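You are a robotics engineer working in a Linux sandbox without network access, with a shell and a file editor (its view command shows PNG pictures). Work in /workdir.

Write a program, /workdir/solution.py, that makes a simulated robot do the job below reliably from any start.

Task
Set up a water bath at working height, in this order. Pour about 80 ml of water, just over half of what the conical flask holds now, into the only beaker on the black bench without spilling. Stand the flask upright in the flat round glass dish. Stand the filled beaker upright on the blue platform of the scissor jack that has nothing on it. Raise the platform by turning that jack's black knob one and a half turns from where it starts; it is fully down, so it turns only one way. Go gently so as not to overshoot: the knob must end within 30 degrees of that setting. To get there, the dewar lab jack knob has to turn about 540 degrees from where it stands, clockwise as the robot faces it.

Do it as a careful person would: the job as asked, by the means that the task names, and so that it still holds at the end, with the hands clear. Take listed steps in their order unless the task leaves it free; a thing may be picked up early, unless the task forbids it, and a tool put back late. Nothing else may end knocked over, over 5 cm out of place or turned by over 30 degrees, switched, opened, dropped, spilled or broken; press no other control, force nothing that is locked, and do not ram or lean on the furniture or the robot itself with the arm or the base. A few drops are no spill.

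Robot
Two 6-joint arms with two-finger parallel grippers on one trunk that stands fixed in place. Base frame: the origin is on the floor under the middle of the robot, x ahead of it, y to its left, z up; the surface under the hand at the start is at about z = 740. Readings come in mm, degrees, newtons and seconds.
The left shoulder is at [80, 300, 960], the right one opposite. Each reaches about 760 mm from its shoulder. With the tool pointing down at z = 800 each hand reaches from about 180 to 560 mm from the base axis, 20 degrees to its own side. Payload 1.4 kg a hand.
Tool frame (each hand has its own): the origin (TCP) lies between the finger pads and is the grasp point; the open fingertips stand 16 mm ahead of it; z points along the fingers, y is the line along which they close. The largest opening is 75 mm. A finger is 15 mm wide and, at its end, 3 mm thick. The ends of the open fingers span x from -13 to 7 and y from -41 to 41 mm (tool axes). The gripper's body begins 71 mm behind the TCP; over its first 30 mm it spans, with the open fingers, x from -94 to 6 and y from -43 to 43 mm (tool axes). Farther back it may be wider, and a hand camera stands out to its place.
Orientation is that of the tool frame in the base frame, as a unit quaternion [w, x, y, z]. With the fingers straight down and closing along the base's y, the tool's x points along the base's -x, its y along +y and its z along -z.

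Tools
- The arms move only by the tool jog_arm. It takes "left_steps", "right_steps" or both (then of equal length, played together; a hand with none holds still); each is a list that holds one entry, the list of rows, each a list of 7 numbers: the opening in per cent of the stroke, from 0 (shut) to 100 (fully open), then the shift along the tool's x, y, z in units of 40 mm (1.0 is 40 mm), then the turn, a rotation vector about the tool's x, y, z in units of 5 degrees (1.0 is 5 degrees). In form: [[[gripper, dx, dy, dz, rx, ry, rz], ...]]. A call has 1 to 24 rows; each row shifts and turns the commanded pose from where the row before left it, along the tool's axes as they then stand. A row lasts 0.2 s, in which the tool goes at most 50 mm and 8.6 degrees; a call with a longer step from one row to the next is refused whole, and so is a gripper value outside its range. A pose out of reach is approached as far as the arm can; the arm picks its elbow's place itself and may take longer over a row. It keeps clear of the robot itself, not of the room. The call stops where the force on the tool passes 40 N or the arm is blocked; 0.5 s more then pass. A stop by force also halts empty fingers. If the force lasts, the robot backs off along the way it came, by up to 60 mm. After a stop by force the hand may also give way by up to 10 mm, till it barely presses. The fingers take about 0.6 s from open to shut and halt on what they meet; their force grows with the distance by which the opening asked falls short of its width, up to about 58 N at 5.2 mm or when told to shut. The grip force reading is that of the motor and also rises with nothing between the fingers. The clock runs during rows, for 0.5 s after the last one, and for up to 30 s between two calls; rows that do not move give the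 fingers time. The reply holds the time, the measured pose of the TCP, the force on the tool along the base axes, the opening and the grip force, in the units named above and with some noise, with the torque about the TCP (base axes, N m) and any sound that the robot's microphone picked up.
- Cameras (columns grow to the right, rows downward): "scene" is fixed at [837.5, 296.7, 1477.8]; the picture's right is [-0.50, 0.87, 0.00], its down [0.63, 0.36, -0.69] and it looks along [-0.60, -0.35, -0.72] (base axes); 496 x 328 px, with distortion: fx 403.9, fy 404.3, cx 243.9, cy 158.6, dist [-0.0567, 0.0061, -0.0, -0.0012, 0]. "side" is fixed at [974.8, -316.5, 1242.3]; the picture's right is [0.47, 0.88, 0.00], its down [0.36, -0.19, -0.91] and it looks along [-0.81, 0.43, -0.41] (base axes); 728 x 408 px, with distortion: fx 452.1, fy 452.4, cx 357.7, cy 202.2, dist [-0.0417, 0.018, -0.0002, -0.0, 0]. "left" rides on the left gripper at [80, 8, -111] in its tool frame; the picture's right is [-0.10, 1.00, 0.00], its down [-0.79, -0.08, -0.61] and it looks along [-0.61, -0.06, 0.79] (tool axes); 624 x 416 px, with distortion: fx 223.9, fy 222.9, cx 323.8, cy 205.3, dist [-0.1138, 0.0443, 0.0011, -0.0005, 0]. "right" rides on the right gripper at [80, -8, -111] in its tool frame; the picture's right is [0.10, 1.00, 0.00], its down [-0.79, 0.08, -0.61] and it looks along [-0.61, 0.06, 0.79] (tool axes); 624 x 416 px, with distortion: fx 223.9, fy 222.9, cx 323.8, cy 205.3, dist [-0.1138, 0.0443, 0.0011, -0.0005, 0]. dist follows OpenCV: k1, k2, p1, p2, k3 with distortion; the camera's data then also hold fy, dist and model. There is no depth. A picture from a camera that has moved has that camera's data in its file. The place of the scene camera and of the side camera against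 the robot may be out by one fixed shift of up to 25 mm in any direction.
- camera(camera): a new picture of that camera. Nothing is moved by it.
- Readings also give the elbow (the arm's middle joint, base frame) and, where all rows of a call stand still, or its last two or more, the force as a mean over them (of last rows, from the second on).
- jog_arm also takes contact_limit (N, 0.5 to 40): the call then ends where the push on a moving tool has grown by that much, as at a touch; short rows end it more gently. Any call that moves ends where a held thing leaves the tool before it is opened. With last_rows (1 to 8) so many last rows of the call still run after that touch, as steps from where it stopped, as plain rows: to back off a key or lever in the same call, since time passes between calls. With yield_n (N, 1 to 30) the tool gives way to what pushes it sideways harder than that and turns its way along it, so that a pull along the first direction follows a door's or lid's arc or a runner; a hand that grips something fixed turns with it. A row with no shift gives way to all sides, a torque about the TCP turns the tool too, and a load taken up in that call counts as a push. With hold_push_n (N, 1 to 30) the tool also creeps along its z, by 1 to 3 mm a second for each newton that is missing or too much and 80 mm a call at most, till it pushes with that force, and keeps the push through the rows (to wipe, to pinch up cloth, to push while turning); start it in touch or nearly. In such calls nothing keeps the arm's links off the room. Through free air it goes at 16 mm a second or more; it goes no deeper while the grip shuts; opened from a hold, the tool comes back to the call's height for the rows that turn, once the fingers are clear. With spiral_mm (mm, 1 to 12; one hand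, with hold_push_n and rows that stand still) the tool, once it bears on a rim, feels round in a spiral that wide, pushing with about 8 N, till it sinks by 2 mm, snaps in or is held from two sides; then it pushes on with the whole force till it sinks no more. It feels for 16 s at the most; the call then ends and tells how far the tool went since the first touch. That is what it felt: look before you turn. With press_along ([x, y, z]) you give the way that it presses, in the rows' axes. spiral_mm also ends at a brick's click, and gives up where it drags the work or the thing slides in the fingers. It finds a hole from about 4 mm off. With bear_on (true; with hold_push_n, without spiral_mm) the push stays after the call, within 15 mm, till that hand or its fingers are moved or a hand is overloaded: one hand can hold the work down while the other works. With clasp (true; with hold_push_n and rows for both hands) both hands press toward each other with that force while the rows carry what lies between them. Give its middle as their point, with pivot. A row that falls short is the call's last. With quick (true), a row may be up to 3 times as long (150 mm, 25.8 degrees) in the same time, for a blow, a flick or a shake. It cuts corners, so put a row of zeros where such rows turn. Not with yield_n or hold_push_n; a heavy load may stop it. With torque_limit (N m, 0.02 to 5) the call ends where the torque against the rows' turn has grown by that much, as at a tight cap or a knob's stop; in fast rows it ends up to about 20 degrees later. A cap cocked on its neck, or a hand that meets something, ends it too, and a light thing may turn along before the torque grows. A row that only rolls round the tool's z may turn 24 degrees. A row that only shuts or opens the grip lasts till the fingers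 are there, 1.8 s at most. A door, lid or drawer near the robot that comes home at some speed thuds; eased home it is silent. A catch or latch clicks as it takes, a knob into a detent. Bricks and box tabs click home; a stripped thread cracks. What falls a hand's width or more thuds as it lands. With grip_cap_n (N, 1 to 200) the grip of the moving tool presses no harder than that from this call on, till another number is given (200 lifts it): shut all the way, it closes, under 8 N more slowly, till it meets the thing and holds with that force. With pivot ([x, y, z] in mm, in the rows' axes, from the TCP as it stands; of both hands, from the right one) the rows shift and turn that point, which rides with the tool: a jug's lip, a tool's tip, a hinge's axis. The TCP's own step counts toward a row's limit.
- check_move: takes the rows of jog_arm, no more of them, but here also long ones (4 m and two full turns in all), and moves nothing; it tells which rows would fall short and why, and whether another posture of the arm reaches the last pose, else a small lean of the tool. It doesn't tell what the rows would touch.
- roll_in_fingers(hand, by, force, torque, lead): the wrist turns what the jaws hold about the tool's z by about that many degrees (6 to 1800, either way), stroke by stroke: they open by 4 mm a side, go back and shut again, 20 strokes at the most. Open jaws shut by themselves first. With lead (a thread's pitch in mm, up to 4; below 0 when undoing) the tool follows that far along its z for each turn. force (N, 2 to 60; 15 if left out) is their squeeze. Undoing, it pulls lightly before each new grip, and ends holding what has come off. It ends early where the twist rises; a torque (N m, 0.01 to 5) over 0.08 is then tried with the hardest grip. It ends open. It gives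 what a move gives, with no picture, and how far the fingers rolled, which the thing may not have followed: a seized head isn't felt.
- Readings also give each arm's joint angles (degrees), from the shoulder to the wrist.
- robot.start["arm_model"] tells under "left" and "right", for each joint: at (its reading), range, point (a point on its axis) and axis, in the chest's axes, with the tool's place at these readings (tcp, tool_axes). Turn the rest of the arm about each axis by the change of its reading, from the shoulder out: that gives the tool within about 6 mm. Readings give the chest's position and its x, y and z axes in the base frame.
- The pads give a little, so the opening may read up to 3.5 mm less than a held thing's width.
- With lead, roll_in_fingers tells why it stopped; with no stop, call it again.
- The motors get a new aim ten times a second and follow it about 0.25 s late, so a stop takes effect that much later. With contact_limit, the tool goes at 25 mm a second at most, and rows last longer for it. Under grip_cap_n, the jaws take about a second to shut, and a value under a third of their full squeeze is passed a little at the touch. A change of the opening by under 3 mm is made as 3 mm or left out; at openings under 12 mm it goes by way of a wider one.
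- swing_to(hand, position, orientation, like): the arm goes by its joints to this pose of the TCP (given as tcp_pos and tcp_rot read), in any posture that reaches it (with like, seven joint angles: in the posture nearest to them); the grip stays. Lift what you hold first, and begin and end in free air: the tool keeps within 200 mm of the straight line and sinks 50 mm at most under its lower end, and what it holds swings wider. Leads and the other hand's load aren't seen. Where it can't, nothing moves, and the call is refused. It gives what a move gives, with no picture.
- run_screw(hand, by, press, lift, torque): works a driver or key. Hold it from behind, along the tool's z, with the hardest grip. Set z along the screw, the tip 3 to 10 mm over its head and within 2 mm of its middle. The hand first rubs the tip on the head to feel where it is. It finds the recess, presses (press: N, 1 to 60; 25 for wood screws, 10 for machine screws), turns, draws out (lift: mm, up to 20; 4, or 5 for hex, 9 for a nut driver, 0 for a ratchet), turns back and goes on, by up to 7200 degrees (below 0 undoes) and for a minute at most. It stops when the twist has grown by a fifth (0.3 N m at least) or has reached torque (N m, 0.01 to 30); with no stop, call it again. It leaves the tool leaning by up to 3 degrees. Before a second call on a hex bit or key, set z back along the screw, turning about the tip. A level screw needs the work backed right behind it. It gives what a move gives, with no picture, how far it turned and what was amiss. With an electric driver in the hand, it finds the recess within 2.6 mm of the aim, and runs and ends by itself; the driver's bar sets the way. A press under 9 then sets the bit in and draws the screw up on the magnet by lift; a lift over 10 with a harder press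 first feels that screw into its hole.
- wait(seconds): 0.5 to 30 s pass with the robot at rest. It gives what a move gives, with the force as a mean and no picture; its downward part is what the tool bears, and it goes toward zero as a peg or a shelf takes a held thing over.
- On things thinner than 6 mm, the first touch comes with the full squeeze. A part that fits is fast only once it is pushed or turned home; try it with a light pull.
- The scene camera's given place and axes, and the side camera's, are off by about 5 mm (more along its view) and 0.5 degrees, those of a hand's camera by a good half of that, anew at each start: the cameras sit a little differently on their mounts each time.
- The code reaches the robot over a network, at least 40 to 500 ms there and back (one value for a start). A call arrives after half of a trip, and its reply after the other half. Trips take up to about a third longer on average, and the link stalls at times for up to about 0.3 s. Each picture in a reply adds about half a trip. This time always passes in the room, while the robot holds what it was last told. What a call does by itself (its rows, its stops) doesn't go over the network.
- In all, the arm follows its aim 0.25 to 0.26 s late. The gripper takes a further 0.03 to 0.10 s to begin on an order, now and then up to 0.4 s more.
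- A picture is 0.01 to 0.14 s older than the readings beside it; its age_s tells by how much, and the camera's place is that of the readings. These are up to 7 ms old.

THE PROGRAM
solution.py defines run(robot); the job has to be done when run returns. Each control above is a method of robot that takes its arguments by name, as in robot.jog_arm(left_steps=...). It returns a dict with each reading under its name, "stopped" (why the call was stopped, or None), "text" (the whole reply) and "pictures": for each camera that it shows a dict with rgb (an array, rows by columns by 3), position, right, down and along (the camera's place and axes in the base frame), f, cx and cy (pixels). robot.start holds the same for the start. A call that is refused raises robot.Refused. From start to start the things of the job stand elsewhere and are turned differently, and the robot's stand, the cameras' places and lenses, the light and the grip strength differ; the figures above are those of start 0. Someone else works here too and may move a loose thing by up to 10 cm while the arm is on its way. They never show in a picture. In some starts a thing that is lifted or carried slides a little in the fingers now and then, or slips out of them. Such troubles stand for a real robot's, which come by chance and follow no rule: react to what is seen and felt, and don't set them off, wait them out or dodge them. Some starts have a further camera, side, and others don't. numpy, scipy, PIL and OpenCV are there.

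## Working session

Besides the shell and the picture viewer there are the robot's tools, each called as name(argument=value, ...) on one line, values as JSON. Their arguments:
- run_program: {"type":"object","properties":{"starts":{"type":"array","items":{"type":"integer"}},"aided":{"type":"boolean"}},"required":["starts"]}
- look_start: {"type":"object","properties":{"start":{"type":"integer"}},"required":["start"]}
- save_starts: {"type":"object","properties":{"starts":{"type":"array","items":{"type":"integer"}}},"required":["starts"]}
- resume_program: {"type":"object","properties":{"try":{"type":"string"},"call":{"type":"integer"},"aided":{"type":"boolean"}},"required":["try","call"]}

Start 0 reads:
time_s: 0.0
left_tcp_pos: [393.3, 302.9, 888.6]
left_tcp_rot: [-0.008, -0.001, 1.0, 0.003]
left_contact_force: [-0.3, 0.2, -0.2]
left_ft_torque: [-0.01, 0.02, 0.0]
left_grip_width: 75.0
left_gripper_force: 0.0
left_joint angles: [-0.3, 26.6, 0.0, 92.8, 61.5, 90.3, -0.2]
left_elbow: [197.9, 300.9, 1196.0]
right_tcp_pos: [397.4, -301.2, 884.4]
right_tcp_rot: [0.001, -0.003, 1.0, -0.004]
right_contact_force: [0.0, -0.5, 0.3]
right_ft_torque: [0.0, 0.0, 0.01]
right_grip_width: 75.0
right_gripper_force: 0.1
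right_joint angles: [0.0, 26.8, 0.0, 93.3, 59.9, 90.4, -0.3]
right_elbow: [199.0, -300.1, 1195.9]
chest position: [0.0, -0.0, 959.9]
chest axes: [[1.0, 0.0, 0.0], [0.0, 1.0, 0.0], [0.0, 0.0, 1.0]]
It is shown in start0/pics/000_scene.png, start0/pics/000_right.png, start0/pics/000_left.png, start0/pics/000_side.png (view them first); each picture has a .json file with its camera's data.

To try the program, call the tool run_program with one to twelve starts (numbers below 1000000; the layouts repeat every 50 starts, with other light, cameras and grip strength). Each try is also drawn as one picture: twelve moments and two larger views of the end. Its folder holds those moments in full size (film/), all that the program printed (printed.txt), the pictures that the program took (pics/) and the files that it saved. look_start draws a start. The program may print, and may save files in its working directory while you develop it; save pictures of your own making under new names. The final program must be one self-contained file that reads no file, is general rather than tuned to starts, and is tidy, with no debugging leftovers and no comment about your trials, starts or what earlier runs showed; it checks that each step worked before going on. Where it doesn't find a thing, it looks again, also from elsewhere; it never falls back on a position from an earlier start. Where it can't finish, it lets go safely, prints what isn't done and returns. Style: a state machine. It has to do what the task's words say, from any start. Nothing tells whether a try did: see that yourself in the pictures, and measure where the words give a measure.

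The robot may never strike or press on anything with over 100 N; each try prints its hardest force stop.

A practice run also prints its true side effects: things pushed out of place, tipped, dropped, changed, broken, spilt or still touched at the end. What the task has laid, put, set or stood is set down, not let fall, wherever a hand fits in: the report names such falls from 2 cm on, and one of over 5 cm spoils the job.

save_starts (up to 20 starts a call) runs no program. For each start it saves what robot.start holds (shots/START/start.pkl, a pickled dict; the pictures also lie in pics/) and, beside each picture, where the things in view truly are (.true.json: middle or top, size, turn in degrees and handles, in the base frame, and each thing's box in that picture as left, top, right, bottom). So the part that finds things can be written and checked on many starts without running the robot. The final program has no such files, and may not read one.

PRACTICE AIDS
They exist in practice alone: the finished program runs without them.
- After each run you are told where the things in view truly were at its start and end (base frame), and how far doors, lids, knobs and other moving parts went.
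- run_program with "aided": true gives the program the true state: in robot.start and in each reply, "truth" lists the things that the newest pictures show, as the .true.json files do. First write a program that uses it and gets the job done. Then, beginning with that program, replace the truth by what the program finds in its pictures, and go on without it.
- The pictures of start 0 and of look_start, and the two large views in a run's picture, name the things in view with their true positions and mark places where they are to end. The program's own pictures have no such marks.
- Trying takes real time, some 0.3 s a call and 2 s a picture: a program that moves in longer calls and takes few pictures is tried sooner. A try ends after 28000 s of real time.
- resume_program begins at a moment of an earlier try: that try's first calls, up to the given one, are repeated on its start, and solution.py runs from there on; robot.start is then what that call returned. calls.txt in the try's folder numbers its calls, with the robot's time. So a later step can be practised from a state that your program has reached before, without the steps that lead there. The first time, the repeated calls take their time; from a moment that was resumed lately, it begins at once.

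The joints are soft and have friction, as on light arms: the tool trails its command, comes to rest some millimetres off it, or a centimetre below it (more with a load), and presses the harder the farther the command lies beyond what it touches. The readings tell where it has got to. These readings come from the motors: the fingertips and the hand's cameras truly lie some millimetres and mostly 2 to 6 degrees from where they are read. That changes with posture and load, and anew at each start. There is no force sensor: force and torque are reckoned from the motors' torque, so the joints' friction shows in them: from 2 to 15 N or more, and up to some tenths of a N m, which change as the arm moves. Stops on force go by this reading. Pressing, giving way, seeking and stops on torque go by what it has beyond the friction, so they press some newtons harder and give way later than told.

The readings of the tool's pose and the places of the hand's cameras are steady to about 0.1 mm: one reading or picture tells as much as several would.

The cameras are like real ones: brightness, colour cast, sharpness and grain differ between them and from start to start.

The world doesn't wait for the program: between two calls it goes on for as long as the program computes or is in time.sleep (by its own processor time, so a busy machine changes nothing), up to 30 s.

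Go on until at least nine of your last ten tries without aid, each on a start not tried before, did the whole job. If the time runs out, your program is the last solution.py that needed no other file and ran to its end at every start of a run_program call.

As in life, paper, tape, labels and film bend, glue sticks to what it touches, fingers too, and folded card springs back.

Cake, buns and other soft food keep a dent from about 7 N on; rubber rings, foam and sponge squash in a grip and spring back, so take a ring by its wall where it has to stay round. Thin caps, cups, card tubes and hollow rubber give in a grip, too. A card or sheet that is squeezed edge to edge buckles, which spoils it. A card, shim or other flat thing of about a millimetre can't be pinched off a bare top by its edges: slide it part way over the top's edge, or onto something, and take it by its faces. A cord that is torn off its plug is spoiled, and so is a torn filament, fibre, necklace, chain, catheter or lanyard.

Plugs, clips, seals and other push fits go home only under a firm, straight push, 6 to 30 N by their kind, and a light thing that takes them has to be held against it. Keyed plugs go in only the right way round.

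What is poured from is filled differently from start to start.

```bash
cd /workdir; ls -laR . | head -60; nproc; free -g; python3 -c "import numpy, scipy, cv2, PIL; print(numpy.__version__, scipy.__version__, cv2.__version__, PIL.__version__)"; python3 --version
```

```text
.:
total 16
drwxr-xr-x  4 agent agent 4096 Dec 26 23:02 .
drwxr-xr-x 22 root  root  4096 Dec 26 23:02 ..
drwxr-xr-x  2 agent agent 4096 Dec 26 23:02 pics
drwxr-xr-x  3 agent agent 4096 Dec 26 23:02 start0

./pics:
total 8
drwxr-xr-x 2 agent agent 4096 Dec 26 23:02 .
drwxr-xr-x 4 agent agent 4096 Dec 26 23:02 ..

./start0:
total 12
drwxr-xr-x 3 agent agent 4096 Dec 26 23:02 .
drwxr-xr-x 4 agent agent 4096 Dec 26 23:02 ..
drwxr-xr-x 2 agent agent 4096 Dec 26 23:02 pics

./start0/pics:
total 1320
drwxr-xr-x 2 agent agent   4096 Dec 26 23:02 .
drwxr-xr-x 3 agent agent   4096 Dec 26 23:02 ..
-rw-r--r-- 1 agent agent    276 Jan  1  1970 000_left.json
-rw-r--r-- 1 agent agent 345273 Jan  1  1970 000_left.png
-rw-r--r-- 1 agent agent    275 Jan  1  1970 000_right.json
-rw-r--r-- 1 agent agent 380453 Jan  1  1970 000_right.png
-rw-r--r-- 1 agent agent    273 Jan  1  1970 000_scene.json
-rw-r--r-- 1 agent agent 225244 Jan  1  1970 000_scene.png
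-rw-r--r-- 1 agent agent    272 Jan  1  1970 000_side.json
-rw-r--r-- 1 agent agent 370904 Jan  1  1970 000_side.png
2
               total        used        free      shared  buff/cache   available
Mem:               3           0           3           0           0           3
Swap:              0           0           0
2.3.5 1.16.1 4.12.0 12.3.0
Python 3.13.15
```

View /workdir/start0/pics/000_scene.png

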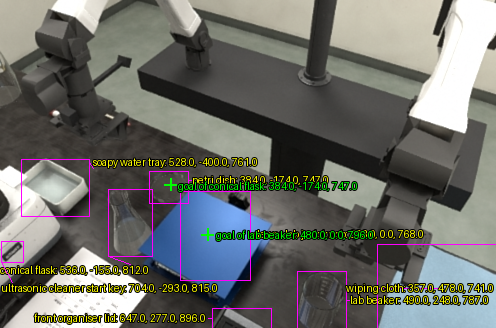

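View /workdir/start0/pics/000_side.png

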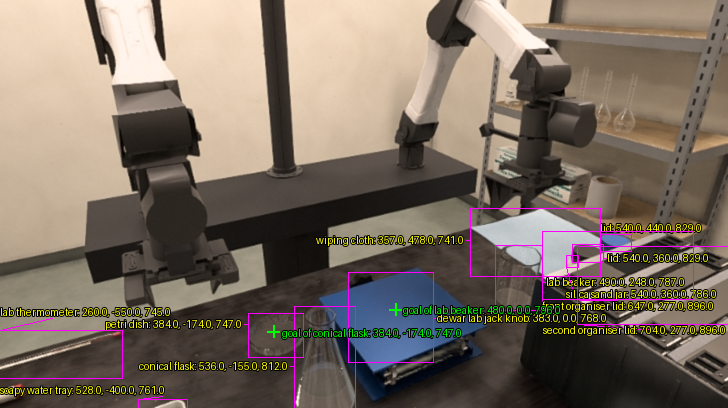

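View /workdir/start0/pics/000_left.png

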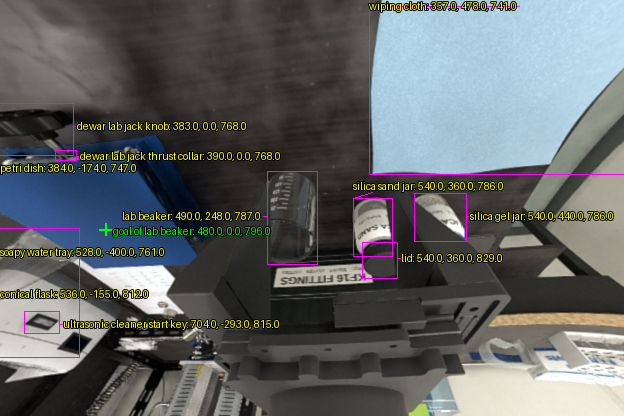

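View /workdir/start0/pics/000_right.png

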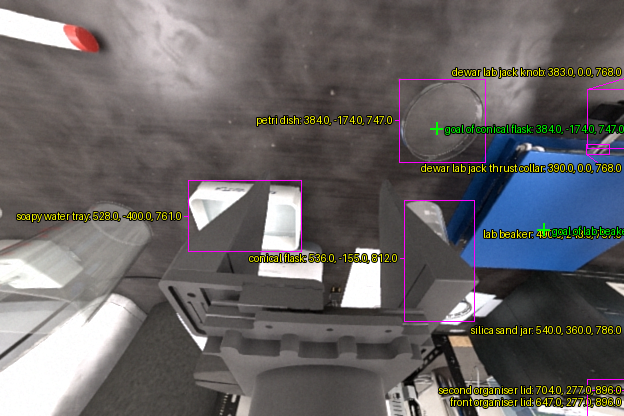

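save_starts(starts=[0,1,2,3,4,5,6,7,8,9,10,11,12,13,14,15,16,17,18,19])

```text
shots/0: start.pkl, pics/000_scene.true.json, pics/000_right.true.json, pics/000_left.true.json, pics/000_side.true.json
shots/1: start.pkl, pics/000_scene.true.json, pics/000_right.true.json, pics/000_left.true.json, pics/000_side.true.json
shots/2: start.pkl, pics/000_scene.true.json, pics/000_right.true.json, pics/000_left.true.json, pics/000_side.true.json
shots/3: start.pkl, pics/000_scene.true.json, pics/000_right.true.json, pics/000_left.true.json, pics/000_side.true.json
shots/4: start.pkl, pics/000_scene.true.json, pics/000_right.true.json, pics/000_left.true.json, pics/000_side.true.json
shots/5: start.pkl, pics/000_scene.true.json, pics/000_right.true.json, pics/000_left.true.json, pics/000_side.true.json
shots/6: start.pkl, pics/000_scene.true.json, pics/000_right.true.json, pics/000_left.true.json, pics/000_side.true.json
shots/7: start.pkl, pics/000_scene.true.json, pics/000_right.true.json, pics/000_left.true.json, pics/000_side.true.json
shots/8: start.pkl, pics/000_scene.true.json, pics/000_right.true.json, pics/000_left.true.json, pics/000_side.true.json
shots/9: start.pkl, pics/000_scene.true.json, pics/000_right.true.json, pics/000_left.true.json, pics/000_side.true.json
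shots/10: start.pkl, pics/000_scene.true.json, pics/000_right.true.json, pics/000_left.true.json, pics/000_side.true.json
shots/11: start.pkl, pics/000_scene.true.json, pics/000_right.true.json, pics/000_left.true.json, pics/000_side.true.json
shots/12: start.pkl, pics/000_scene.true.json, pics/000_right.true.json, pics/000_left.true.json, pics/000_side.true.json
shots/13: start.pkl, pics/000_scene.true.json, pics/000_right.true.json, pics/000_left.true.json, pics/000_side.true.json
shots/14: start.pkl, pics/000_scene.true.json, pics/000_right.true.json, pics/000_left.true.json, pics/000_side.true.json
shots/15: start.pkl, pics/000_scene.true.json, pics/000_right.true.json, pics/000_left.true.json, pics/000_side.true.json
shots/16: start.pkl, pics/000_scene.true.json, pics/000_right.true.json, pics/000_left.true.json, pics/000_side.true.json
shots/17: start.pkl, pics/000_scene.true.json, pics/000_right.true.json, pics/000_left.true.json, pics/000_side.true.json
shots/18: start.pkl, pics/000_scene.true.json, pics/000_right.true.json, pics/000_left.true.json, pics/000_side.true.json
shots/19: start.pkl, pics/000_scene.true.json, pics/000_right.true.json, pics/000_left.true.json, pics/000_side.true.json
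```

```bash
cd /workdir; cat start0/pics/*.json; ls -R shots | head -40; ls pics | head
```

```text
{"position": [314.8, 310.9, 1000.6], "right": [0.0957, 0.9954, 0.0043], "down": [0.7958, -0.0791, 0.6003], "along": [0.5979, -0.0539, -0.7998], "f": 223.9, "cx": 323.8, "cy": 205.3, "fy": 222.9, "dist": [-0.1138, 0.0443, 0.0011, -0.0005, 0], "model": "radial", "age_s": 0.028}{"position": [317.5, -308.7, 995.9], "right": [-0.1036, 0.9946, -0.0068], "down": [0.7851, 0.086, 0.6134], "along": [0.6106, 0.0582, -0.7898], "f": 223.9, "cx": 323.8, "cy": 205.3, "fy": 222.9, "dist": [-0.1138, 0.0443, 0.0011, -0.0005, 0], "model": "radial", "age_s": 0.024}{"position": [837.5, 296.7, 1477.8], "right": [-0.4998, 0.8661, 0.0], "down": [0.6257, 0.3611, -0.6914], "along": [-0.5989, -0.3456, -0.7224], "f": 403.9, "cx": 243.9, "cy": 158.6, "fy": 404.3, "dist": [-0.0567, 0.0061, -0.0, -0.0012, 0], "model": "radial", "age_s": 0.053}{"position": [974.8, -316.5, 1242.3], "right": [0.4678, 0.8838, 0.0], "down": [0.3644, -0.1929, -0.9111], "along": [-0.8052, 0.4262, -0.4123], "f": 452.1, "cx": 357.7, "cy": 202.2, "fy": 452.4, "dist": [-0.0417, 0.018, -0.0002, -0.0, 0], "model": "radial", "age_s": 0.032}shots:
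0
1
10
11
12
13
14
15
16
17
18
19
2
3
4
5
6
7
8
9

shots/0:
pics
start.pkl

shots/0/pics:
000_left.json
000_left.png
000_left.true.json
000_right.json
000_right.png
000_right.true.json
000_scene.json
000_scene.png
000_scene.true.json
000_side.json
000_side.png
000_side.true.json
```

save_starts(starts=[20,21,22,23,24,25,26,27,28,29,30,31,32,33,34,35,36,37,38,39])

```text
shots/20: start.pkl, pics/000_scene.true.json, pics/000_right.true.json, pics/000_left.true.json, pics/000_side.true.json
shots/21: start.pkl, pics/000_scene.true.json, pics/000_right.true.json, pics/000_left.true.json, pics/000_side.true.json
shots/22: start.pkl, pics/000_scene.true.json, pics/000_right.true.json, pics/000_left.true.json, pics/000_side.true.json
shots/23: start.pkl, pics/000_scene.true.json, pics/000_right.true.json, pics/000_left.true.json, pics/000_side.true.json
shots/24: start.pkl, pics/000_scene.true.json, pics/000_right.true.json, pics/000_left.true.json, pics/000_side.true.json
shots/25: start.pkl, pics/000_scene.true.json, pics/000_right.true.json, pics/000_left.true.json, pics/000_side.true.json
shots/26: start.pkl, pics/000_scene.true.json, pics/000_right.true.json, pics/000_left.true.json, pics/000_side.true.json
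shots/27: start.pkl, pics/000_scene.true.json, pics/000_right.true.json, pics/000_left.true.json, pics/000_side.true.json
shots/28: start.pkl, pics/000_scene.true.json, pics/000_right.true.json, pics/000_left.true.json, pics/000_side.true.json
shots/29: start.pkl, pics/000_scene.true.json, pics/000_right.true.json, pics/000_left.true.json, pics/000_side.true.json
shots/30: start.pkl, pics/000_scene.true.json, pics/000_right.true.json, pics/000_left.true.json, pics/000_side.true.json
shots/31: start.pkl, pics/000_scene.true.json, pics/000_right.true.json, pics/000_left.true.json, pics/000_side.true.json
shots/32: start.pkl, pics/000_scene.true.json, pics/000_right.true.json, pics/000_left.true.json, pics/000_side.true.json
shots/33: start.pkl, pics/000_scene.true.json, pics/000_right.true.json, pics/000_left.true.json, pics/000_side.true.json
shots/34: start.pkl, pics/000_scene.true.json, pics/000_right.true.json, pics/000_left.true.json, pics/000_side.true.json
shots/35: start.pkl, pics/000_scene.true.json, pics/000_right.true.json, pics/000_left.true.json, pics/000_side.true.json
shots/36: start.pkl, pics/000_scene.true.json, pics/000_right.true.json, pics/000_left.true.json, pics/000_side.true.json
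shots/37: start.pkl, pics/000_scene.true.json, pics/000_right.true.json, pics/000_left.true.json, pics/000_side.true.json
shots/38: start.pkl, pics/000_scene.true.json, pics/000_right.true.json, pics/000_left.true.json, pics/000_side.true.json
shots/39: start.pkl, pics/000_scene.true.json, pics/000_right.true.json, pics/000_left.true.json, pics/000_side.true.json
```

```bash
cd /workdir; cat shots/0/pics/000_scene.true.json; echo; cat shots/0/pics/000_left.true.json; echo; python3 -c "
import pickle
d=pickle.load(open('shots/0/start.pkl','rb'))
for k,v in d.items():
    if k=='pictures':
        for c,p in v.items(): print(c,{a:(b if a!='rgb' else b.shape) for a,b in p.items()})
    else: print(k,v)
"
```

```text
{"time_s": 0.0, "things": [{"name": "conical flask", "centre": [536.0, -155.0, 812.0], "size": [84.0, 84.0, 145.0], "yaw": -92.0, "tilt": 0, "foot_top_z": [740.0, 885.0], "box": [108, 189, 152, 256]}, {"name": "lab beaker", "centre": [490.0, 248.0, 787.0], "size": [75.0, 71.0, 95.0], "yaw": -87.0, "tilt": 0, "foot_top_z": [740.0, 835.0], "box": [297, 271, 346, 331]}, {"name": "petri dish", "centre": [384.0, -174.0, 747.0], "size": [88.0, 88.0, 14.0], "yaw": -127.0, "tilt": 0, "foot_top_z": [740.0, 754.0], "box": [149, 171, 188, 203]}, {"name": "dewar lab jack top", "top": [480.0, 0.0, 796.0], "size": [188.0, 175.0], "yaw": -90.0}, {"name": "dewar lab jack knob", "centre": [383.0, 0.0, 768.0], "handles": [[354.0, 0.0, 768.0]], "moves": "turns", "axis": [1.0, 0.0, 0.0], "pivot": [362.0, 0.0, 768.0], "now": -0.0, "shut_open": [0.0, 5040.0], "box": [180, 191, 250, 280]}, {"name": "lid", "centre": [540.0, 360.0, 829.0], "size": [51.0, 51.0, 15.0], "yaw": -90.0, "tilt": 0, "foot_top_z": [821.0, 836.0]}, {"name": "silica sand jar", "centre": [540.0, 360.0, 786.0], "size":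 [60.0, 60.0, 93.0], "yaw": -90.0, "tilt": 0, "foot_top_z": [740.0, 833.0]}, {"name": "lid", "centre": [540.0, 440.0, 829.0], "size": [51.0, 51.0, 15.0], "yaw": -90.0, "tilt": 0, "foot_top_z": [821.0, 836.0]}, {"name": "soapy water tray", "centre": [528.0, -400.0, 761.0], "size": [140.0, 88.0, 42.0], "yaw": -90.0, "tilt": 0, "foot_top_z": [740.0, 782.0], "box": [21, 159, 89, 216]}, {"name": "silica gel jar", "centre": [540.0, 440.0, 786.0], "size": [60.0, 60.0, 93.0], "yaw": -90.0, "tilt": 0, "foot_top_z": [740.0, 833.0]}, {"name": "wiping cloth", "centre": [357.0, 478.0, 741.0], "corners": [[471.0, 358.0, 741.0], [476.0, 597.0, 741.0], [234.0, 604.0, 741.0], [230.0, 365.0, 741.0]], "top_z": 742.0, "own_corners": [[234.0, 604.0, 741.0], [230.0, 365.0, 741.0], [471.0, 358.0, 741.0], [476.0, 597.0, 741.0]], "lies_open": 1.0, "box": [377, 244, 505, 332]}, {"name": "front organiser lid", "centre": [647.0, 277.0, 896.0], "handles": [[621.0, 277.0, 899.0]], "moves": "turns", "axis": [0.0, 1.0, 0.0], "pivot": [671.0, 420.0, 898.0], "now": -0.0, "shut_open": [0.0, 100.0], "box": [212, 308, 271, 333]}, {"name": "second organiser lid", "centre": [704.0, 277.0, 896.0], "handles": [[678.0, 277.0, 899.0]], "moves": "turns", "axis": [0.0, 1.0, 0.0], "pivot": [728.0, 420.0, 898.0], "now": -0.0, "shut_open": [0.0, 100.0]}, {"name": "ultrasonic cleaner start key", "centre": [704.0, -293.0, 815.0], "handles": [[704.0, -291.0, 815.0]], "moves": "slides", "axis": [-0.03, -1.0, 0.0], "now": -0.0, "shut_open": [0.0, 2.0], "box": [1, 241, 23, 262]}, {"name": "lab thermometer", "centre": [260.0, -550.0, 745.0], "size": [300.0, 11.0, 11.0], "yaw": -90.0, "tilt": 0, "foot_top_z": [740.0, 751.0]}, {"name": "dewar lab jack thrust collar", "centre": [390.0, 0.0, 768.0], "moves": "slides", "axis": [0.12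, 0.0, 0.99], "now": -0.0, "shut_open": [-2.0, 70.0]}]}
{"time_s": 0.0, "things": [{"name": "conical flask", "centre": [536.0, -155.0, 812.0], "size": [84.0, 84.0, 145.0], "yaw": -92.0, "tilt": 0, "foot_top_z": [740.0, 885.0], "box": [-159, 228, 79, 357]}, {"name": "lab beaker", "centre": [490.0, 248.0, 787.0], "size": [75.0, 71.0, 95.0], "yaw": -87.0, "tilt": 0, "foot_top_z": [740.0, 835.0], "box": [267, 171, 317, 264]}, {"name": "petri dish", "centre": [384.0, -174.0, 747.0], "size": [88.0, 88.0, 14.0], "yaw": -127.0, "tilt": 0, "foot_top_z": [740.0, 754.0], "box": [-144, 107, -11, 186]}, {"name": "dewar lab jack top", "top": [480.0, 0.0, 796.0], "size": [188.0, 175.0], "yaw": -90.0}, {"name": "dewar lab jack knob", "centre": [383.0, 0.0, 768.0], "handles": [[354.0, 0.0, 768.0]], "moves": "turns", "axis": [1.0, 0.0, 0.0], "pivot": [362.0, 0.0, 768.0], "now": -0.0, "shut_open": [0.0, 5040.0], "box": [-34, 103, 73, 155]}, {"name": "lid", "centre": [540.0, 360.0, 829.0], "size": [51.0, 51.0, 15.0], "yaw": -90.0, "tilt": 0, "foot_top_z": [821.0, 836.0], "box": [362, 242, 397, 278]}, {"name": "silica sand jar", "centre": [540.0, 360.0, 786.0], "size": [60.0, 60.0, 93.0], "yaw": -90.0, "tilt": 0, "foot_top_z": [740.0, 833.0], "box": [353, 198, 392, 256]}, {"name": "lid", "centre": [540.0, 440.0, 829.0], "size": [51.0, 51.0, 15.0], "yaw": -90.0, "tilt": 0, "foot_top_z": [821.0, 836.0]}, {"name": "soapy water tray", "centre": [528.0, -400.0, 761.0], "size": [140.0, 88.0, 42.0], "yaw": -90.0, "tilt": 0, "foot_top_z": [740.0, 782.0], "box": [-140, 220, -14, 286]}, {"name": "silica gel jar", "centre": [540.0, 440.0, 786.0], "size": [60.0, 60.0, 93.0], "yaw": -90.0, "tilt": 0, "foot_top_z": [740.0, 833.0], "box": [414, 193, 466, 241]}, {"name": "wiping cloth", "centre": [357.0, 478.0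, 741.0], "corners": [[471.0, 358.0, 741.0], [476.0, 597.0, 741.0], [234.0, 604.0, 741.0], [230.0, 365.0, 741.0]], "top_z": 742.0, "own_corners": [[234.0, 604.0, 741.0], [230.0, 365.0, 741.0], [471.0, 358.0, 741.0], [476.0, 597.0, 741.0]], "lies_open": 1.0, "box": [369, -178, 892, 174]}, {"name": "front organiser lid", "centre": [647.0, 277.0, 896.0], "handles": [[621.0, 277.0, 899.0]], "moves": "turns", "axis": [0.0, 1.0, 0.0], "pivot": [671.0, 420.0, 898.0], "now": -0.0, "shut_open": [0.0, 100.0]}, {"name": "second organiser lid", "centre": [704.0, 277.0, 896.0], "handles": [[678.0, 277.0, 899.0]], "moves": "turns", "axis": [0.0, 1.0, 0.0], "pivot": [728.0, 420.0, 898.0], "now": -0.0, "shut_open": [0.0, 100.0]}, {"name": "ultrasonic cleaner start key", "centre": [704.0, -293.0, 815.0], "handles": [[704.0, -291.0, 815.0]], "moves": "slides", "axis": [-0.03, -1.0, 0.0], "now": -0.0, "shut_open": [0.0, 2.0], "box": [24, 311, 59, 333]}, {"name": "lab thermometer", "centre": [260.0, -550.0, 745.0], "size": [300.0, 11.0, 11.0], "yaw": -90.0, "tilt": 0, "foot_top_z": [740.0, 751.0]}, {"name": "dewar lab jack thrust collar", "centre": [390.0, 0.0, 768.0], "moves": "slides", "axis": [0.12, 0.0, 0.99], "now": -0.0, "shut_open": [-2.0, 70.0], "box": [55, 150, 76, 160]}]}
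stopped None
text time_s: 0.0
left_tcp_pos: [393.3, 302.9, 888.6]
left_tcp_rot: [-0.008, -0.001, 1.0, 0.003]
left_contact_force: [-0.3, 0.2, -0.2]
left_ft_torque: [-0.01, 0.02, 0.0]
left_grip_width: 75.0
left_gripper_force: 0.0
left_joint angles: [-0.3, 26.6, 0.0, 92.8, 61.5, 90.3, -0.2]
left_elbow: [197.9, 300.9, 1196.0]
right_tcp_pos: [397.4, -301.2, 884.4]
right_tcp_rot: [0.001, -0.003, 1.0, -0.004]
right_contact_force: [0.0, -0.5, 0.3]
right_ft_torque: [0.0, 0.0, 0.01]
right_grip_width: 75.0
right_gripper_force: 0.1
right_joint angles: [0.0, 26.8, 0.0, 93.3, 59.9, 90.4, -0.3]
right_elbow: [199.0, -300.1, 1195.9]
chest position: [0.0, -0.0, 959.9]
chest axes: [[1.0, 0.0, 0.0], [0.0, 1.0, 0.0], [0.0, 0.0, 1.0]]
time_s 0.0
left_tcp_pos [393.3, 302.9, 888.6]
left_tcp_rot [-0.008, -0.001, 1.0, 0.003]
left_contact_force [-0.3, 0.2, -0.2]
left_ft_torque [-0.01, 0.02, 0.0]
left_grip_width 75.0
left_gripper_force 0.0
left_joint angles [-0.3, 26.6, 0.0, 92.8, 61.5, 90.3, -0.2]
left_elbow [197.9, 300.9, 1196.0]
right_tcp_pos [397.4, -301.2, 884.4]
right_tcp_rot [0.001, -0.003, 1.0, -0.004]
right_contact_force [0.0, -0.5, 0.3]
right_ft_torque [0.0, 0.0, 0.01]
right_grip_width 75.0
right_gripper_force 0.1
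right_joint angles [0.0, 26.8, 0.0, 93.3, 59.9, 90.4, -0.3]
right_elbow [199.0, -300.1, 1195.9]
chest position [0.0, -0.0, 959.9]
chest axes [[1.0, 0.0, 0.0], [0.0, 1.0, 0.0], [0.0, 0.0, 1.0]]
scene {'position': array([ 837.5,  296.7, 1477.8]), 'right': array([-0.4998,  0.8661,  0.    ]), 'down': array([ 0.6257,  0.3611, -0.6914]), 'along': array([-0.5989, -0.3456, -0.7224]), 'f': 403.9, 'cx': 243.9, 'cy': 158.6, 'fy': 404.3, 'dist': array([-0.0567,  0.0061, -0.    , -0.0012,  0.    ]), 'model': 'radial', 'age_s': 0.053, 'rgb': (328, 496, 3)}
right {'position': array([ 317.5, -308.7,  995.9]), 'right': array([-0.1036,  0.9946, -0.0068]), 'down': array([0.7851, 0.086 , 0.6134]), 'along': array([ 0.6106,  0.0582, -0.7898]), 'f': 223.9, 'cx': 323.8, 'cy': 205.3, 'fy': 222.9, 'dist': array([-0.1138,  0.0443,  0.0011, -0.0005,  0.    ]), 'model': 'radial', 'age_s': 0.024, 'rgb': (416, 624, 3)}
left {'position': array([ 314.8,  310.9, 1000.6]), 'right': array([0.0957, 0.9954, 0.0043]), 'down': array([ 0.7958, -0.0791,  0.6003]), 'along': array([ 0.5979, -0.0539, -0.7998]), 'f': 223.9, 'cx': 323.8, 'cy': 205.3, 'fy': 222.9, 'dist': array([-0.1138,  0.0443,  0.0011, -0.0005,  0.    ]), 'model': 'radial', 'age_s': 0.028, 'rgb': (416, 624, 3)}
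side {'position': array([ 974.8, -316.5, 1242.3]), 'right': array([0.4678, 0.8838, 0.    ]), 'down': array([ 0.3644, -0.1929, -0.9111]), 'along': array([-0.8052,  0.4262, -0.4123]), 'f': 452.1, 'cx': 357.7, 'cy': 202.2, 'fy': 452.4, 'dist': array([-0.0417,  0.018 , -0.0002, -0.    ,  0.    ]), 'model': 'radial', 'age_s': 0.032, 'rgb': (408, 728, 3)}
arm_model {'left': {'at': [-0.3, 26.56, 0.0, 92.83, 61.46, 90.32, -0.21], 'range': [[-148.0, 173.0], [-88.0, 118.0], [0.0, 0.0], [2.0, 175.0], [-88.0, 88.0], [2.0, 178.0], [-118.0, 118.0]], 'point': [[60.0, 300.0, -40.9], [80.0, 300.1, 0.0], [80.0, 300.1, 0.0], [198.0, 300.7, 236.1], [440.9, 302.0, 168.2], [479.3, 302.2, 93.6], [439.3, 302.2, 58.9]], 'axis': [[0.0, 0.0, -1.0], [-0.0053, 1.0, 0.0], [0.0, 0.0, 0.0], [-0.0053, 1.0, 0.0], [-0.0053, 1.0, 0.0], [0.9999, 0.0053, -0.0148], [0.0149, -0.0056, 0.9999]], 'slides': [False, False, False, False, False, False, False], 'tcp': [393.4, 302.9, -71.4], 'tool_axes': [[-0.9999, -0.0017, 0.0148], [-0.0016, 1.0, 0.0056], [-0.0149, 0.0056, -0.9999]]}, 'right': {'at': [0.03, 26.78, 0.0, 93.28, 59.86, 90.38, -0.32], 'range': [[-148.0, 173.0], [-88.0, 118.0], [0.0, 0.0], [2.0, 175.0], [-88.0, 88.0], [2.0, 178.0], [-118.0, 118.0]], 'point': [[60.0, -300.0, -40.9], [80.0, -300.0, 0.0], [80.0, -300.0, 0.0], [198.9, -299.9, 235.7], [441.1, -299.8, 164.9], [480.7, -299.8, 91.0], [441.2, -300.0, 55.6]], 'axis': [[0.0, 0.0, 1.0], [-0.0005, 1.0, 0.0], [0.0, 0.0, 0.0], [-0.0005, 1.0, 0.0], [-0.0005, 1.0, 0.0], [-1.0, -0.0005, -0.0014], [0.0014, -0.0066, -1.0]], 'slides': [False, False, False, False, False, False, False], 'tcp': [397.4, -301.2, -75.4], 'tool_axes': [[-1.0, -0.006, -0.0014], [-0.006, 1.0, -0.0066], [0.0014, -0.0066, -1.0]]}}
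```

save_starts(starts=[40,41,42,43,44,45,46,47,48,49,50,51,52,53,54,55,56,57,58,59])

```text
shots/40: start.pkl, pics/000_scene.true.json, pics/000_right.true.json, pics/000_left.true.json, pics/000_side.true.json
shots/41: start.pkl, pics/000_scene.true.json, pics/000_right.true.json, pics/000_left.true.json, pics/000_side.true.json
shots/42: start.pkl, pics/000_scene.true.json, pics/000_right.true.json, pics/000_left.true.json, pics/000_side.true.json
shots/43: start.pkl, pics/000_scene.true.json, pics/000_right.true.json, pics/000_left.true.json, pics/000_side.true.json
shots/44: start.pkl, pics/000_scene.true.json, pics/000_right.true.json, pics/000_left.true.json, pics/000_side.true.json
shots/45: start.pkl, pics/000_scene.true.json, pics/000_right.true.json, pics/000_left.true.json, pics/000_side.true.json
shots/46: start.pkl, pics/000_scene.true.json, pics/000_right.true.json, pics/000_left.true.json, pics/000_side.true.json
shots/47: start.pkl, pics/000_scene.true.json, pics/000_right.true.json, pics/000_left.true.json, pics/000_side.true.json
shots/48: start.pkl, pics/000_scene.true.json, pics/000_right.true.json, pics/000_left.true.json, pics/000_side.true.json
shots/49: start.pkl, pics/000_scene.true.json, pics/000_right.true.json, pics/000_left.true.json, pics/000_side.true.json
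shots/50: start.pkl, pics/000_scene.true.json, pics/000_right.true.json, pics/000_left.true.json, pics/000_side.true.json
shots/51: start.pkl, pics/000_scene.true.json, pics/000_right.true.json, pics/000_left.true.json, pics/000_side.true.json
shots/52: start.pkl, pics/000_scene.true.json, pics/000_right.true.json, pics/000_left.true.json, pics/000_side.true.json
shots/53: start.pkl, pics/000_scene.true.json, pics/000_right.true.json, pics/000_left.true.json, pics/000_side.true.json
shots/54: start.pkl, pics/000_scene.true.json, pics/000_right.true.json, pics/000_left.true.json, pics/000_side.true.json
shots/55: start.pkl, pics/000_scene.true.json, pics/000_right.true.json, pics/000_left.true.json, pics/000_side.true.json
shots/56: start.pkl, pics/000_scene.true.json, pics/000_right.true.json, pics/000_left.true.json, pics/000_side.true.json
shots/57: start.pkl, pics/000_scene.true.json, pics/000_right.true.json, pics/000_left.true.json, pics/000_side.true.json
shots/58: start.pkl, pics/000_scene.true.json, pics/000_right.true.json, pics/000_left.true.json, pics/000_side.true.json
shots/59: start.pkl, pics/000_scene.true.json, pics/000_right.true.json, pics/000_left.true.json, pics/000_side.true.json
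```

```bash
cd /workdir; cat > summ.py <<'E'
import json,glob,pickle,os
import numpy as np
for s in sorted(int(x) for x in os.listdir('shots')):
    T={}
    for f in glob.glob(f'shots/{s}/pics/*.true.json'):
        for t in json.load(open(f))['things']: T.setdefault(t['name'],t)
    d=pickle.load(open(f'shots/{s}/start.pkl','rb'))
    g=lambda n,k='centre': T[n][k] if n in T else None
    def c(n):
        if n not in T: return None
        return [int(v) for v in T[n]['centre']]+[int(T[n]['yaw'])]
    print(s,'F',c('conical flask'),'B',c('lab beaker'),'D',c('petri dish'),'J',g('dewar lab jack top','top'),g('dewar lab jack top','yaw'),'K',g('dewar lab jack knob','handles'),g('dewar lab jack knob','axis'),list(d['pictures'].keys())[3:], d['pictures']['scene']['position'])
E
python3 summ.py
```

```text
0 F [536, -155, 812, -92] B [490, 248, 787, -87] D [384, -174, 747, -127] J [480.0, 0.0, 796.0] -90.0 K [[354.0, 0.0, 768.0]] [1.0, 0.0, 0.0] ['side'] [ 837.5  296.7 1477.8]
1 F [534, -299, 812, 147] B [366, 138, 787, -170] D [375, -276, 747, 138] J [530.0, -50.0, 796.0] -90.0 K [[404.0, -50.0, 768.0]] [1.0, 0.0, 0.0] ['side'] [ 687.4  440.  1582.5]
2 F [608, -241, 812, 26] B [411, 176, 787, 62] D [446, -226, 747, -30] J [580.0, 0.0, 796.0] -90.0 K [[454.0, 0.0, 768.0]] [1.0, 0.0, 0.0] ['side'] [ 863.6  325.2 1569. ]
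3 F [581, -252, 812, -100] B [531, 162, 787, -86] D [421, -203, 747, -118] J [530.0, 0.0, 796.0] -90.0 K [[404.0, 0.0, 768.0]] [1.0, 0.0, 0.0] ['side'] [ 894.6  243.3 1560.3]
4 F [532, -190, 812, 105] B [320, 89, 787, -143] D [292, -269, 747, -118] J [480.0, 0.0, 796.0] -90.0 K [[354.0, 0.0, 768.0]] [1.0, 0.0, 0.0] ['side'] [ 958.6  170.8 1370.5]
5 F [480, -227, 812, -93] B [373, 280, 787, -162] D [272, -323, 747, 167] J [480.0, 0.0, 796.0] -90.0 K [[354.0, 0.0, 768.0]] [1.0, 0.0, 0.0] ['side'] [ 753.7 -686.8 1824.9]
6 F [565, -274, 812, 3] B [395, 240, 787, 136] D [347, -179, 747, 107] J [530.0, 0.0, 796.0] -90.0 K [[404.0, 0.0, 768.0]] [1.0, 0.0, 0.0] ['side'] [ 650.6 -401.1 1646. ]
7 F [571, -291, 812, 110] B [381, 254, 787, 154] D [397, -445, 747, -12] J [530.0, -50.0, 796.0] -90.0 K [[404.0, -50.0, 768.0]] [1.0, 0.0, 0.0] ['side'] [ 938.8 -416.  1544.2]
8 F [636, -239, 812, 84] B [450, 273, 787, -84] D [382, -312, 747, 124] J [580.0, 0.0, 796.0] -90.0 K [[454.0, 0.0, 768.0]] [1.0, 0.0, 0.0] ['side'] [  347.1 -1276.6  1935.9]
9 F [627, -212, 812, 88] B [416, 193, 787, 73] D [522, -310, 747, -172] J [580.0, 0.0, 796.0] -90.0 K [[454.0, 0.0, 768.0]] [1.0, 0.0, 0.0] ['side'] [ 605.4 -495.5 1652.1]
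10 F [530, -182, 812, 4] B [350, 230, 787, 177] D [421, -315, 747, -117] J [530.0, 0.0, 796.0] -90.0 K [[404.0, 0.0, 768.0]] [1.0, 0.0, 0.0] ['side'] [1011.9  258.8 1366.6]
11 F [535, -201, 812, 41] B [408, 217, 787, 102] D [374, -307, 747, 119] J [480.0, 0.0, 796.0] -90.0 K [[354.0, 0.0, 768.0]] [1.0, 0.0, 0.0] ['side'] [-252.   586.2 1832.4]
12 F [566, -171, 812, -86] B [342, 174, 787, -22] D [452, -189, 747, 89] J [530.0, 0.0, 796.0] -90.0 K [[404.0, 0.0, 768.0]] [1.0, 0.0, 0.0] ['side'] [ 710.1 -364.  1550.6]
13 F [586, -129, 812, 77] B [493, 279, 787, -26] D [455, -320, 747, -112] J [580.0, 50.0, 796.0] -90.0 K [[454.0, 50.0, 768.0]] [1.0, 0.0, 0.0] ['side'] [ 897.2 -494.5 1455. ]
14 F [611, -181, 812, 119] B [377, 164, 787, -134] D [421, -295, 747, -109] J [580.0, 0.0, 796.0] -90.0 K [[454.0, 0.0, 768.0]] [1.0, 0.0, 0.0] ['side'] [ 909.7  355.  1462.6]
15 F [408, -220, 812, -138] B [610, 271, 787, 134] D [293, -148, 747, -29] J [587.0, -21.0, 796.0] -135.0 K [[498.0, 68.0, 768.0]] [0.71, -0.71, 0.0] ['side'] [1010.8  831.4 1539.4]
16 F [645, -257, 812, 83] B [485, 166, 787, 25] D [432, -437, 747, -78] J [580.0, -50.0, 796.0] -90.0 K [[454.0, -50.0, 768.0]] [1.0, 0.0, 0.0] ['side'] [ 733.2 -523.6 1653.8]
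17 F [562, -192, 812, -72] B [322, 186, 787, -136] D [335, -267, 747, -9] J [530.0, 0.0, 796.0] -90.0 K [[404.0, 0.0, 768.0]] [1.0, 0.0, 0.0] ['side'] [ 180.7  680.  1352.5]
18 F [646, -244, 812, -149] B [389, 191, 787, 56] D [438, -220, 747, 69] J [580.0, -50.0, 796.0] -90.0 K [[454.0, -50.0, 768.0]] [1.0, 0.0, 0.0] ['side'] [ 864.7 -283.3 1629.2]
19 F [456, -299, 812, 32] B [644, 164, 787, -80] D [340, -161, 747, 81] J [587.0, -163.0, 796.0] -135.0 K [[498.0, -73.0, 768.0]] [0.71, -0.71, 0.0] ['side'] [ 977.2   99.2 1525.7]
20 F [633, -197, 812, -83] B [539, 292, 787, 69] D [489, -342, 747, -56] J [580.0, 0.0, 796.0] -90.0 K [[454.0, 0.0, 768.0]] [1.0, 0.0, 0.0] ['side'] [ 647.1  413.7 1679.7]
21 F [569, -228, 812, 105] B [365, 89, 787, -160] D [408, -410, 747, 68] J [530.0, -50.0, 796.0] -90.0 K [[404.0, -50.0, 768.0]] [1.0, 0.0, 0.0] ['side'] [1070.1  126.4 1399.5]
22 F [613, -295, 812, -130] B [465, 167, 787, -155] D [373, -215, 747, 3] J [580.0, -50.0, 796.0] -90.0 K [[454.0, -50.0, 768.0]] [1.0, 0.0, 0.0] ['side'] [ 959.7  316.3 1509.9]
23 F [572, -232, 812, -110] B [532, 180, 787, 45] D [381, -172, 747, -157] J [530.0, 0.0, 796.0] -90.0 K [[404.0, 0.0, 768.0]] [1.0, 0.0, 0.0] ['side'] [ 878.1  285.1 1538. ]
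24 F [488, -126, 812, -35] B [319, 132, 787, 168] D [358, -254, 747, -104] J [480.0, 50.0, 796.0] -90.0 K [[354.0, 50.0, 768.0]] [1.0, 0.0, 0.0] ['side'] [ 814.8  305.1 1494.7]
25 F [570, -225, 812, 164] B [339, 87, 787, -96] D [446, -372, 747, -40] J [530.0, -50.0, 796.0] -90.0 K [[404.0, -50.0, 768.0]] [1.0, 0.0, 0.0] ['side'] [ 913.   526.8 1873.5]
26 F [550, -206, 812, 134] B [475, 331, 787, 108] D [400, -279, 747, 58] J [530.0, 50.0, 796.0] -90.0 K [[404.0, 50.0, 768.0]] [1.0, 0.0, 0.0] ['side'] [ 683.9  624.9 1950.4]
27 F [442, -248, 812, -51] B [621, 216, 787, -76] D [225, -190, 747, 148] J [587.0, -92.0, 796.0] -135.0 K [[498.0, -3.0, 768.0]] [0.71, -0.71, 0.0] ['side'] [1152.9  649.5 1635. ]
28 F [603, -225, 812, 161] B [442, 274, 787, 167] D [434, -184, 747, 111] J [580.0, 0.0, 796.0] -90.0 K [[454.0, 0.0, 768.0]] [1.0, 0.0, 0.0] ['side'] [ 770.  -396.8 1575.5]
29 F [540, -258, 812, 168] B [338, 156, 787, -34] D [347, -156, 747, 133] J [530.0, 0.0, 796.0] -90.0 K [[404.0, 0.0, 768.0]] [1.0, 0.0, 0.0] ['side'] [ 899.2  204.2 1532.9]
30 F [515, -221, 812, 97] B [304, 182, 787, -132] D [338, -236, 747, 28] J [480.0, 50.0, 796.0] -90.0 K [[354.0, 50.0, 768.0]] [1.0, 0.0, 0.0] ['side'] [ 811.1  221.2 1551.2]
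31 F [419, -253, 812, 15] B [590, 184, 787, 108] D [221, -98, 747, 16] J [516.0, -92.0, 796.0] -135.0 K [[427.0, -3.0, 768.0]] [0.71, -0.71, 0.0] ['side'] [ 823.3  246.5 1554.1]
32 F [549, -236, 812, 109] B [538, 225, 787, 126] D [406, -212, 747, -83] J [530.0, 0.0, 796.0] -90.0 K [[404.0, 0.0, 768.0]] [1.0, 0.0, 0.0] ['side'] [1007.2  -99.9 1430.6]
33 F [572, -223, 812, 100] B [523, 170, 787, -107] D [448, -360, 747, -29] J [530.0, 0.0, 796.0] -90.0 K [[404.0, 0.0, 768.0]] [1.0, 0.0, 0.0] ['side'] [ 838.1  275.9 1597.3]
34 F [521, -202, 812, 21] B [305, 212, 787, -37] D [401, -306, 747, -93] J [480.0, 0.0, 796.0] -90.0 K [[354.0, 0.0, 768.0]] [1.0, 0.0, 0.0] ['side'] [ 812.5  263.3 1555.6]
35 F [585, -187, 812, 118] B [501, 306, 787, 179] D [386, -293, 747, 82] J [530.0, 0.0, 796.0] -90.0 K [[404.0, 0.0, 768.0]] [1.0, 0.0, 0.0] ['side'] [ 873.2  376.6 1486.4]
36 F [545, -232, 812, -170] B [388, 228, 787, -163] D [361, -258, 747, -71] J [530.0, 0.0, 796.0] -90.0 K [[404.0, 0.0, 768.0]] [1.0, 0.0, 0.0] ['side'] [ 980.9  -53.5 1446.1]
37 F [502, -302, 812, 21] B [385, 142, 787, 78] D [275, -220, 747, -74] J [480.0, -50.0, 796.0] -90.0 K [[354.0, -50.0, 768.0]] [1.0, 0.0, 0.0] ['side'] [ 754.8 -367.7 1669.4]
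38 F [606, -218, 812, 97] B [443, 261, 787, 137] D [315, -207, 747, -89] J [530.0, 0.0, 796.0] -90.0 K [[404.0, 0.0, 768.0]] [1.0, 0.0, 0.0] ['side'] [1027.4 -233.6 1391.1]
39 F [527, -269, 812, -59] B [328, 82, 787, 160] D [407, -271, 747, 83] J [480.0, -50.0, 796.0] -90.0 K [[354.0, -50.0, 768.0]] [1.0, 0.0, 0.0] ['side'] [ 610.9  362.7 1672.3]
40 F [506, -237, 812, -154] B [275, 112, 787, -79] D [363, -352, 747, -105] J [480.0, -50.0, 796.0] -90.0 K [[354.0, -50.0, 768.0]] [1.0, 0.0, 0.0] ['side'] [ 862.6  171.2 1551.8]
41 F [566, -227, 812, 63] B [412, 246, 787, -83] D [332, -288, 747, 56] J [530.0, 0.0, 796.0] -90.0 K [[404.0, 0.0, 768.0]] [1.0, 0.0, 0.0] ['side'] [ 764.3  168.2 1637.9]
42 F [604, -164, 812, -83] B [427, 249, 787, 68] D [442, -182, 747, 5] J [580.0, 50.0, 796.0] -90.0 K [[454.0, 50.0, 768.0]] [1.0, 0.0, 0.0] ['side'] [ 805.7 -262.9 1558.4]
43 F [595, -235, 812, -91] B [427, 254, 787, -60] D [454, -231, 747, 53] J [530.0, 0.0, 796.0] -90.0 K [[404.0, 0.0, 768.0]] [1.0, 0.0, 0.0] ['side'] [ 830.6  -96.9 1638.6]
44 F [594, -172, 812, 32] B [350, 127, 787, -179] D [360, -243, 747, -110] J [530.0, 0.0, 796.0] -90.0 K [[404.0, 0.0, 768.0]] [1.0, 0.0, 0.0] ['side'] [ 811.1  340.2 1540.2]
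45 F [593, -260, 812, -117] B [363, 173, 787, -18] D [338, -257, 747, 147] J [530.0, -50.0, 796.0] -90.0 K [[404.0, -50.0, 768.0]] [1.0, 0.0, 0.0] ['side'] [ 771.4  335.1 1631.2]
46 F [604, -266, 812, 74] B [494, 260, 787, 11] D [426, -239, 747, 58] J [580.0, -50.0, 796.0] -90.0 K [[454.0, -50.0, 768.0]] [1.0, 0.0, 0.0] ['side'] [ 852.4  547.5 1392.6]
47 F [568, -197, 812, -14] B [430, 174, 787, -22] D [329, -298, 747, -38] J [530.0, 0.0, 796.0] -90.0 K [[404.0, 0.0, 768.0]] [1.0, 0.0, 0.0] ['side'] [ 577.3  382.8 1630.3]
48 F [546, -164, 812, -168] B [353, 279, 787, 29] D [351, -273, 747, 79] J [530.0, 0.0, 796.0] -90.0 K [[404.0, 0.0, 768.0]] [1.0, 0.0, 0.0] ['side'] [1035.3  119.  1357.4]
49 F [585, -138, 812, 108] B [447, 274, 787, -115] D [394, -235, 747, 116] J [530.0, 50.0, 796.0] -90.0 K [[404.0, 50.0, 768.0]] [1.0, 0.0, 0.0] ['side'] [ 920.  -207.3 1484.5]
50 F [536, -155, 812, -92] B [490, 248, 787, -87] D [384, -174, 747, -127] J [480.0, 0.0, 796.0] -90.0 K [[354.0, 0.0, 768.0]] [1.0, 0.0, 0.0] ['side'] [ 733.2  337.6 1550.7]
51 F [534, -299, 812, 147] B [366, 138, 787, -170] D [375, -276, 747, 138] J [530.0, -50.0, 796.0] -90.0 K [[404.0, -50.0, 768.0]] [1.0, 0.0, 0.0] ['side'] [ 888.   327.4 1502.2]
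52 F [608, -241, 812, 26] B [411, 176, 787, 62] D [446, -226, 747, -30] J [580.0, 0.0, 796.0] -90.0 K [[454.0, 0.0, 768.0]] [1.0, 0.0, 0.0] ['side'] [ 748.   400.5 1609.4]
53 F [581, -252, 812, -100] B [531, 162, 787, -86] D [421, -203, 747, -118] J [530.0, 0.0, 796.0] -90.0 K [[404.0, 0.0, 768.0]] [1.0, 0.0, 0.0] ['side'] [ 664.6  530.8 1541.1]
54 F [532, -190, 812, 105] B [320, 89, 787, -143] D [292, -269, 747, -118] J [480.0, 0.0, 796.0] -90.0 K [[354.0, 0.0, 768.0]] [1.0, 0.0, 0.0] ['side'] [ 814.9  261.  1505. ]
55 F [480, -227, 812, -93] B [373, 280, 787, -162] D [272, -323, 747, 167] J [480.0, 0.0, 796.0] -90.0 K [[354.0, 0.0, 768.0]] [1.0, 0.0, 0.0] ['side'] [ 803.8 -538.2 1359.5]
56 F [565, -274, 812, 3] B [395, 240, 787, 136] D [347, -179, 747, 107] J [530.0, 0.0, 796.0] -90.0 K [[404.0, 0.0, 768.0]] [1.0, 0.0, 0.0] ['side'] [ 962.9  105.8 1513.9]
57 F [571, -291, 812, 110] B [381, 254, 787, 154] D [397, -445, 747, -12] J [530.0, -50.0, 796.0] -90.0 K [[404.0, -50.0, 768.0]] [1.0, 0.0, 0.0] ['side'] [ 741.6 -445.  1684.2]
58 F [636, -239, 812, 84] B [450, 273, 787, -84] D [382, -312, 747, 124] J [580.0, 0.0, 796.0] -90.0 K [[454.0, 0.0, 768.0]] [1.0, 0.0, 0.0] ['side'] [  474.1 -1000.5  1630.9]
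59 F [627, -212, 812, 88] B [416, 193, 787, 73] D [522, -310, 747, -172] J [580.0, 0.0, 796.0] -90.0 K [[454.0, 0.0, 768.0]] [1.0, 0.0, 0.0] ['side'] [ 989.8  153.8 1541.8]
```

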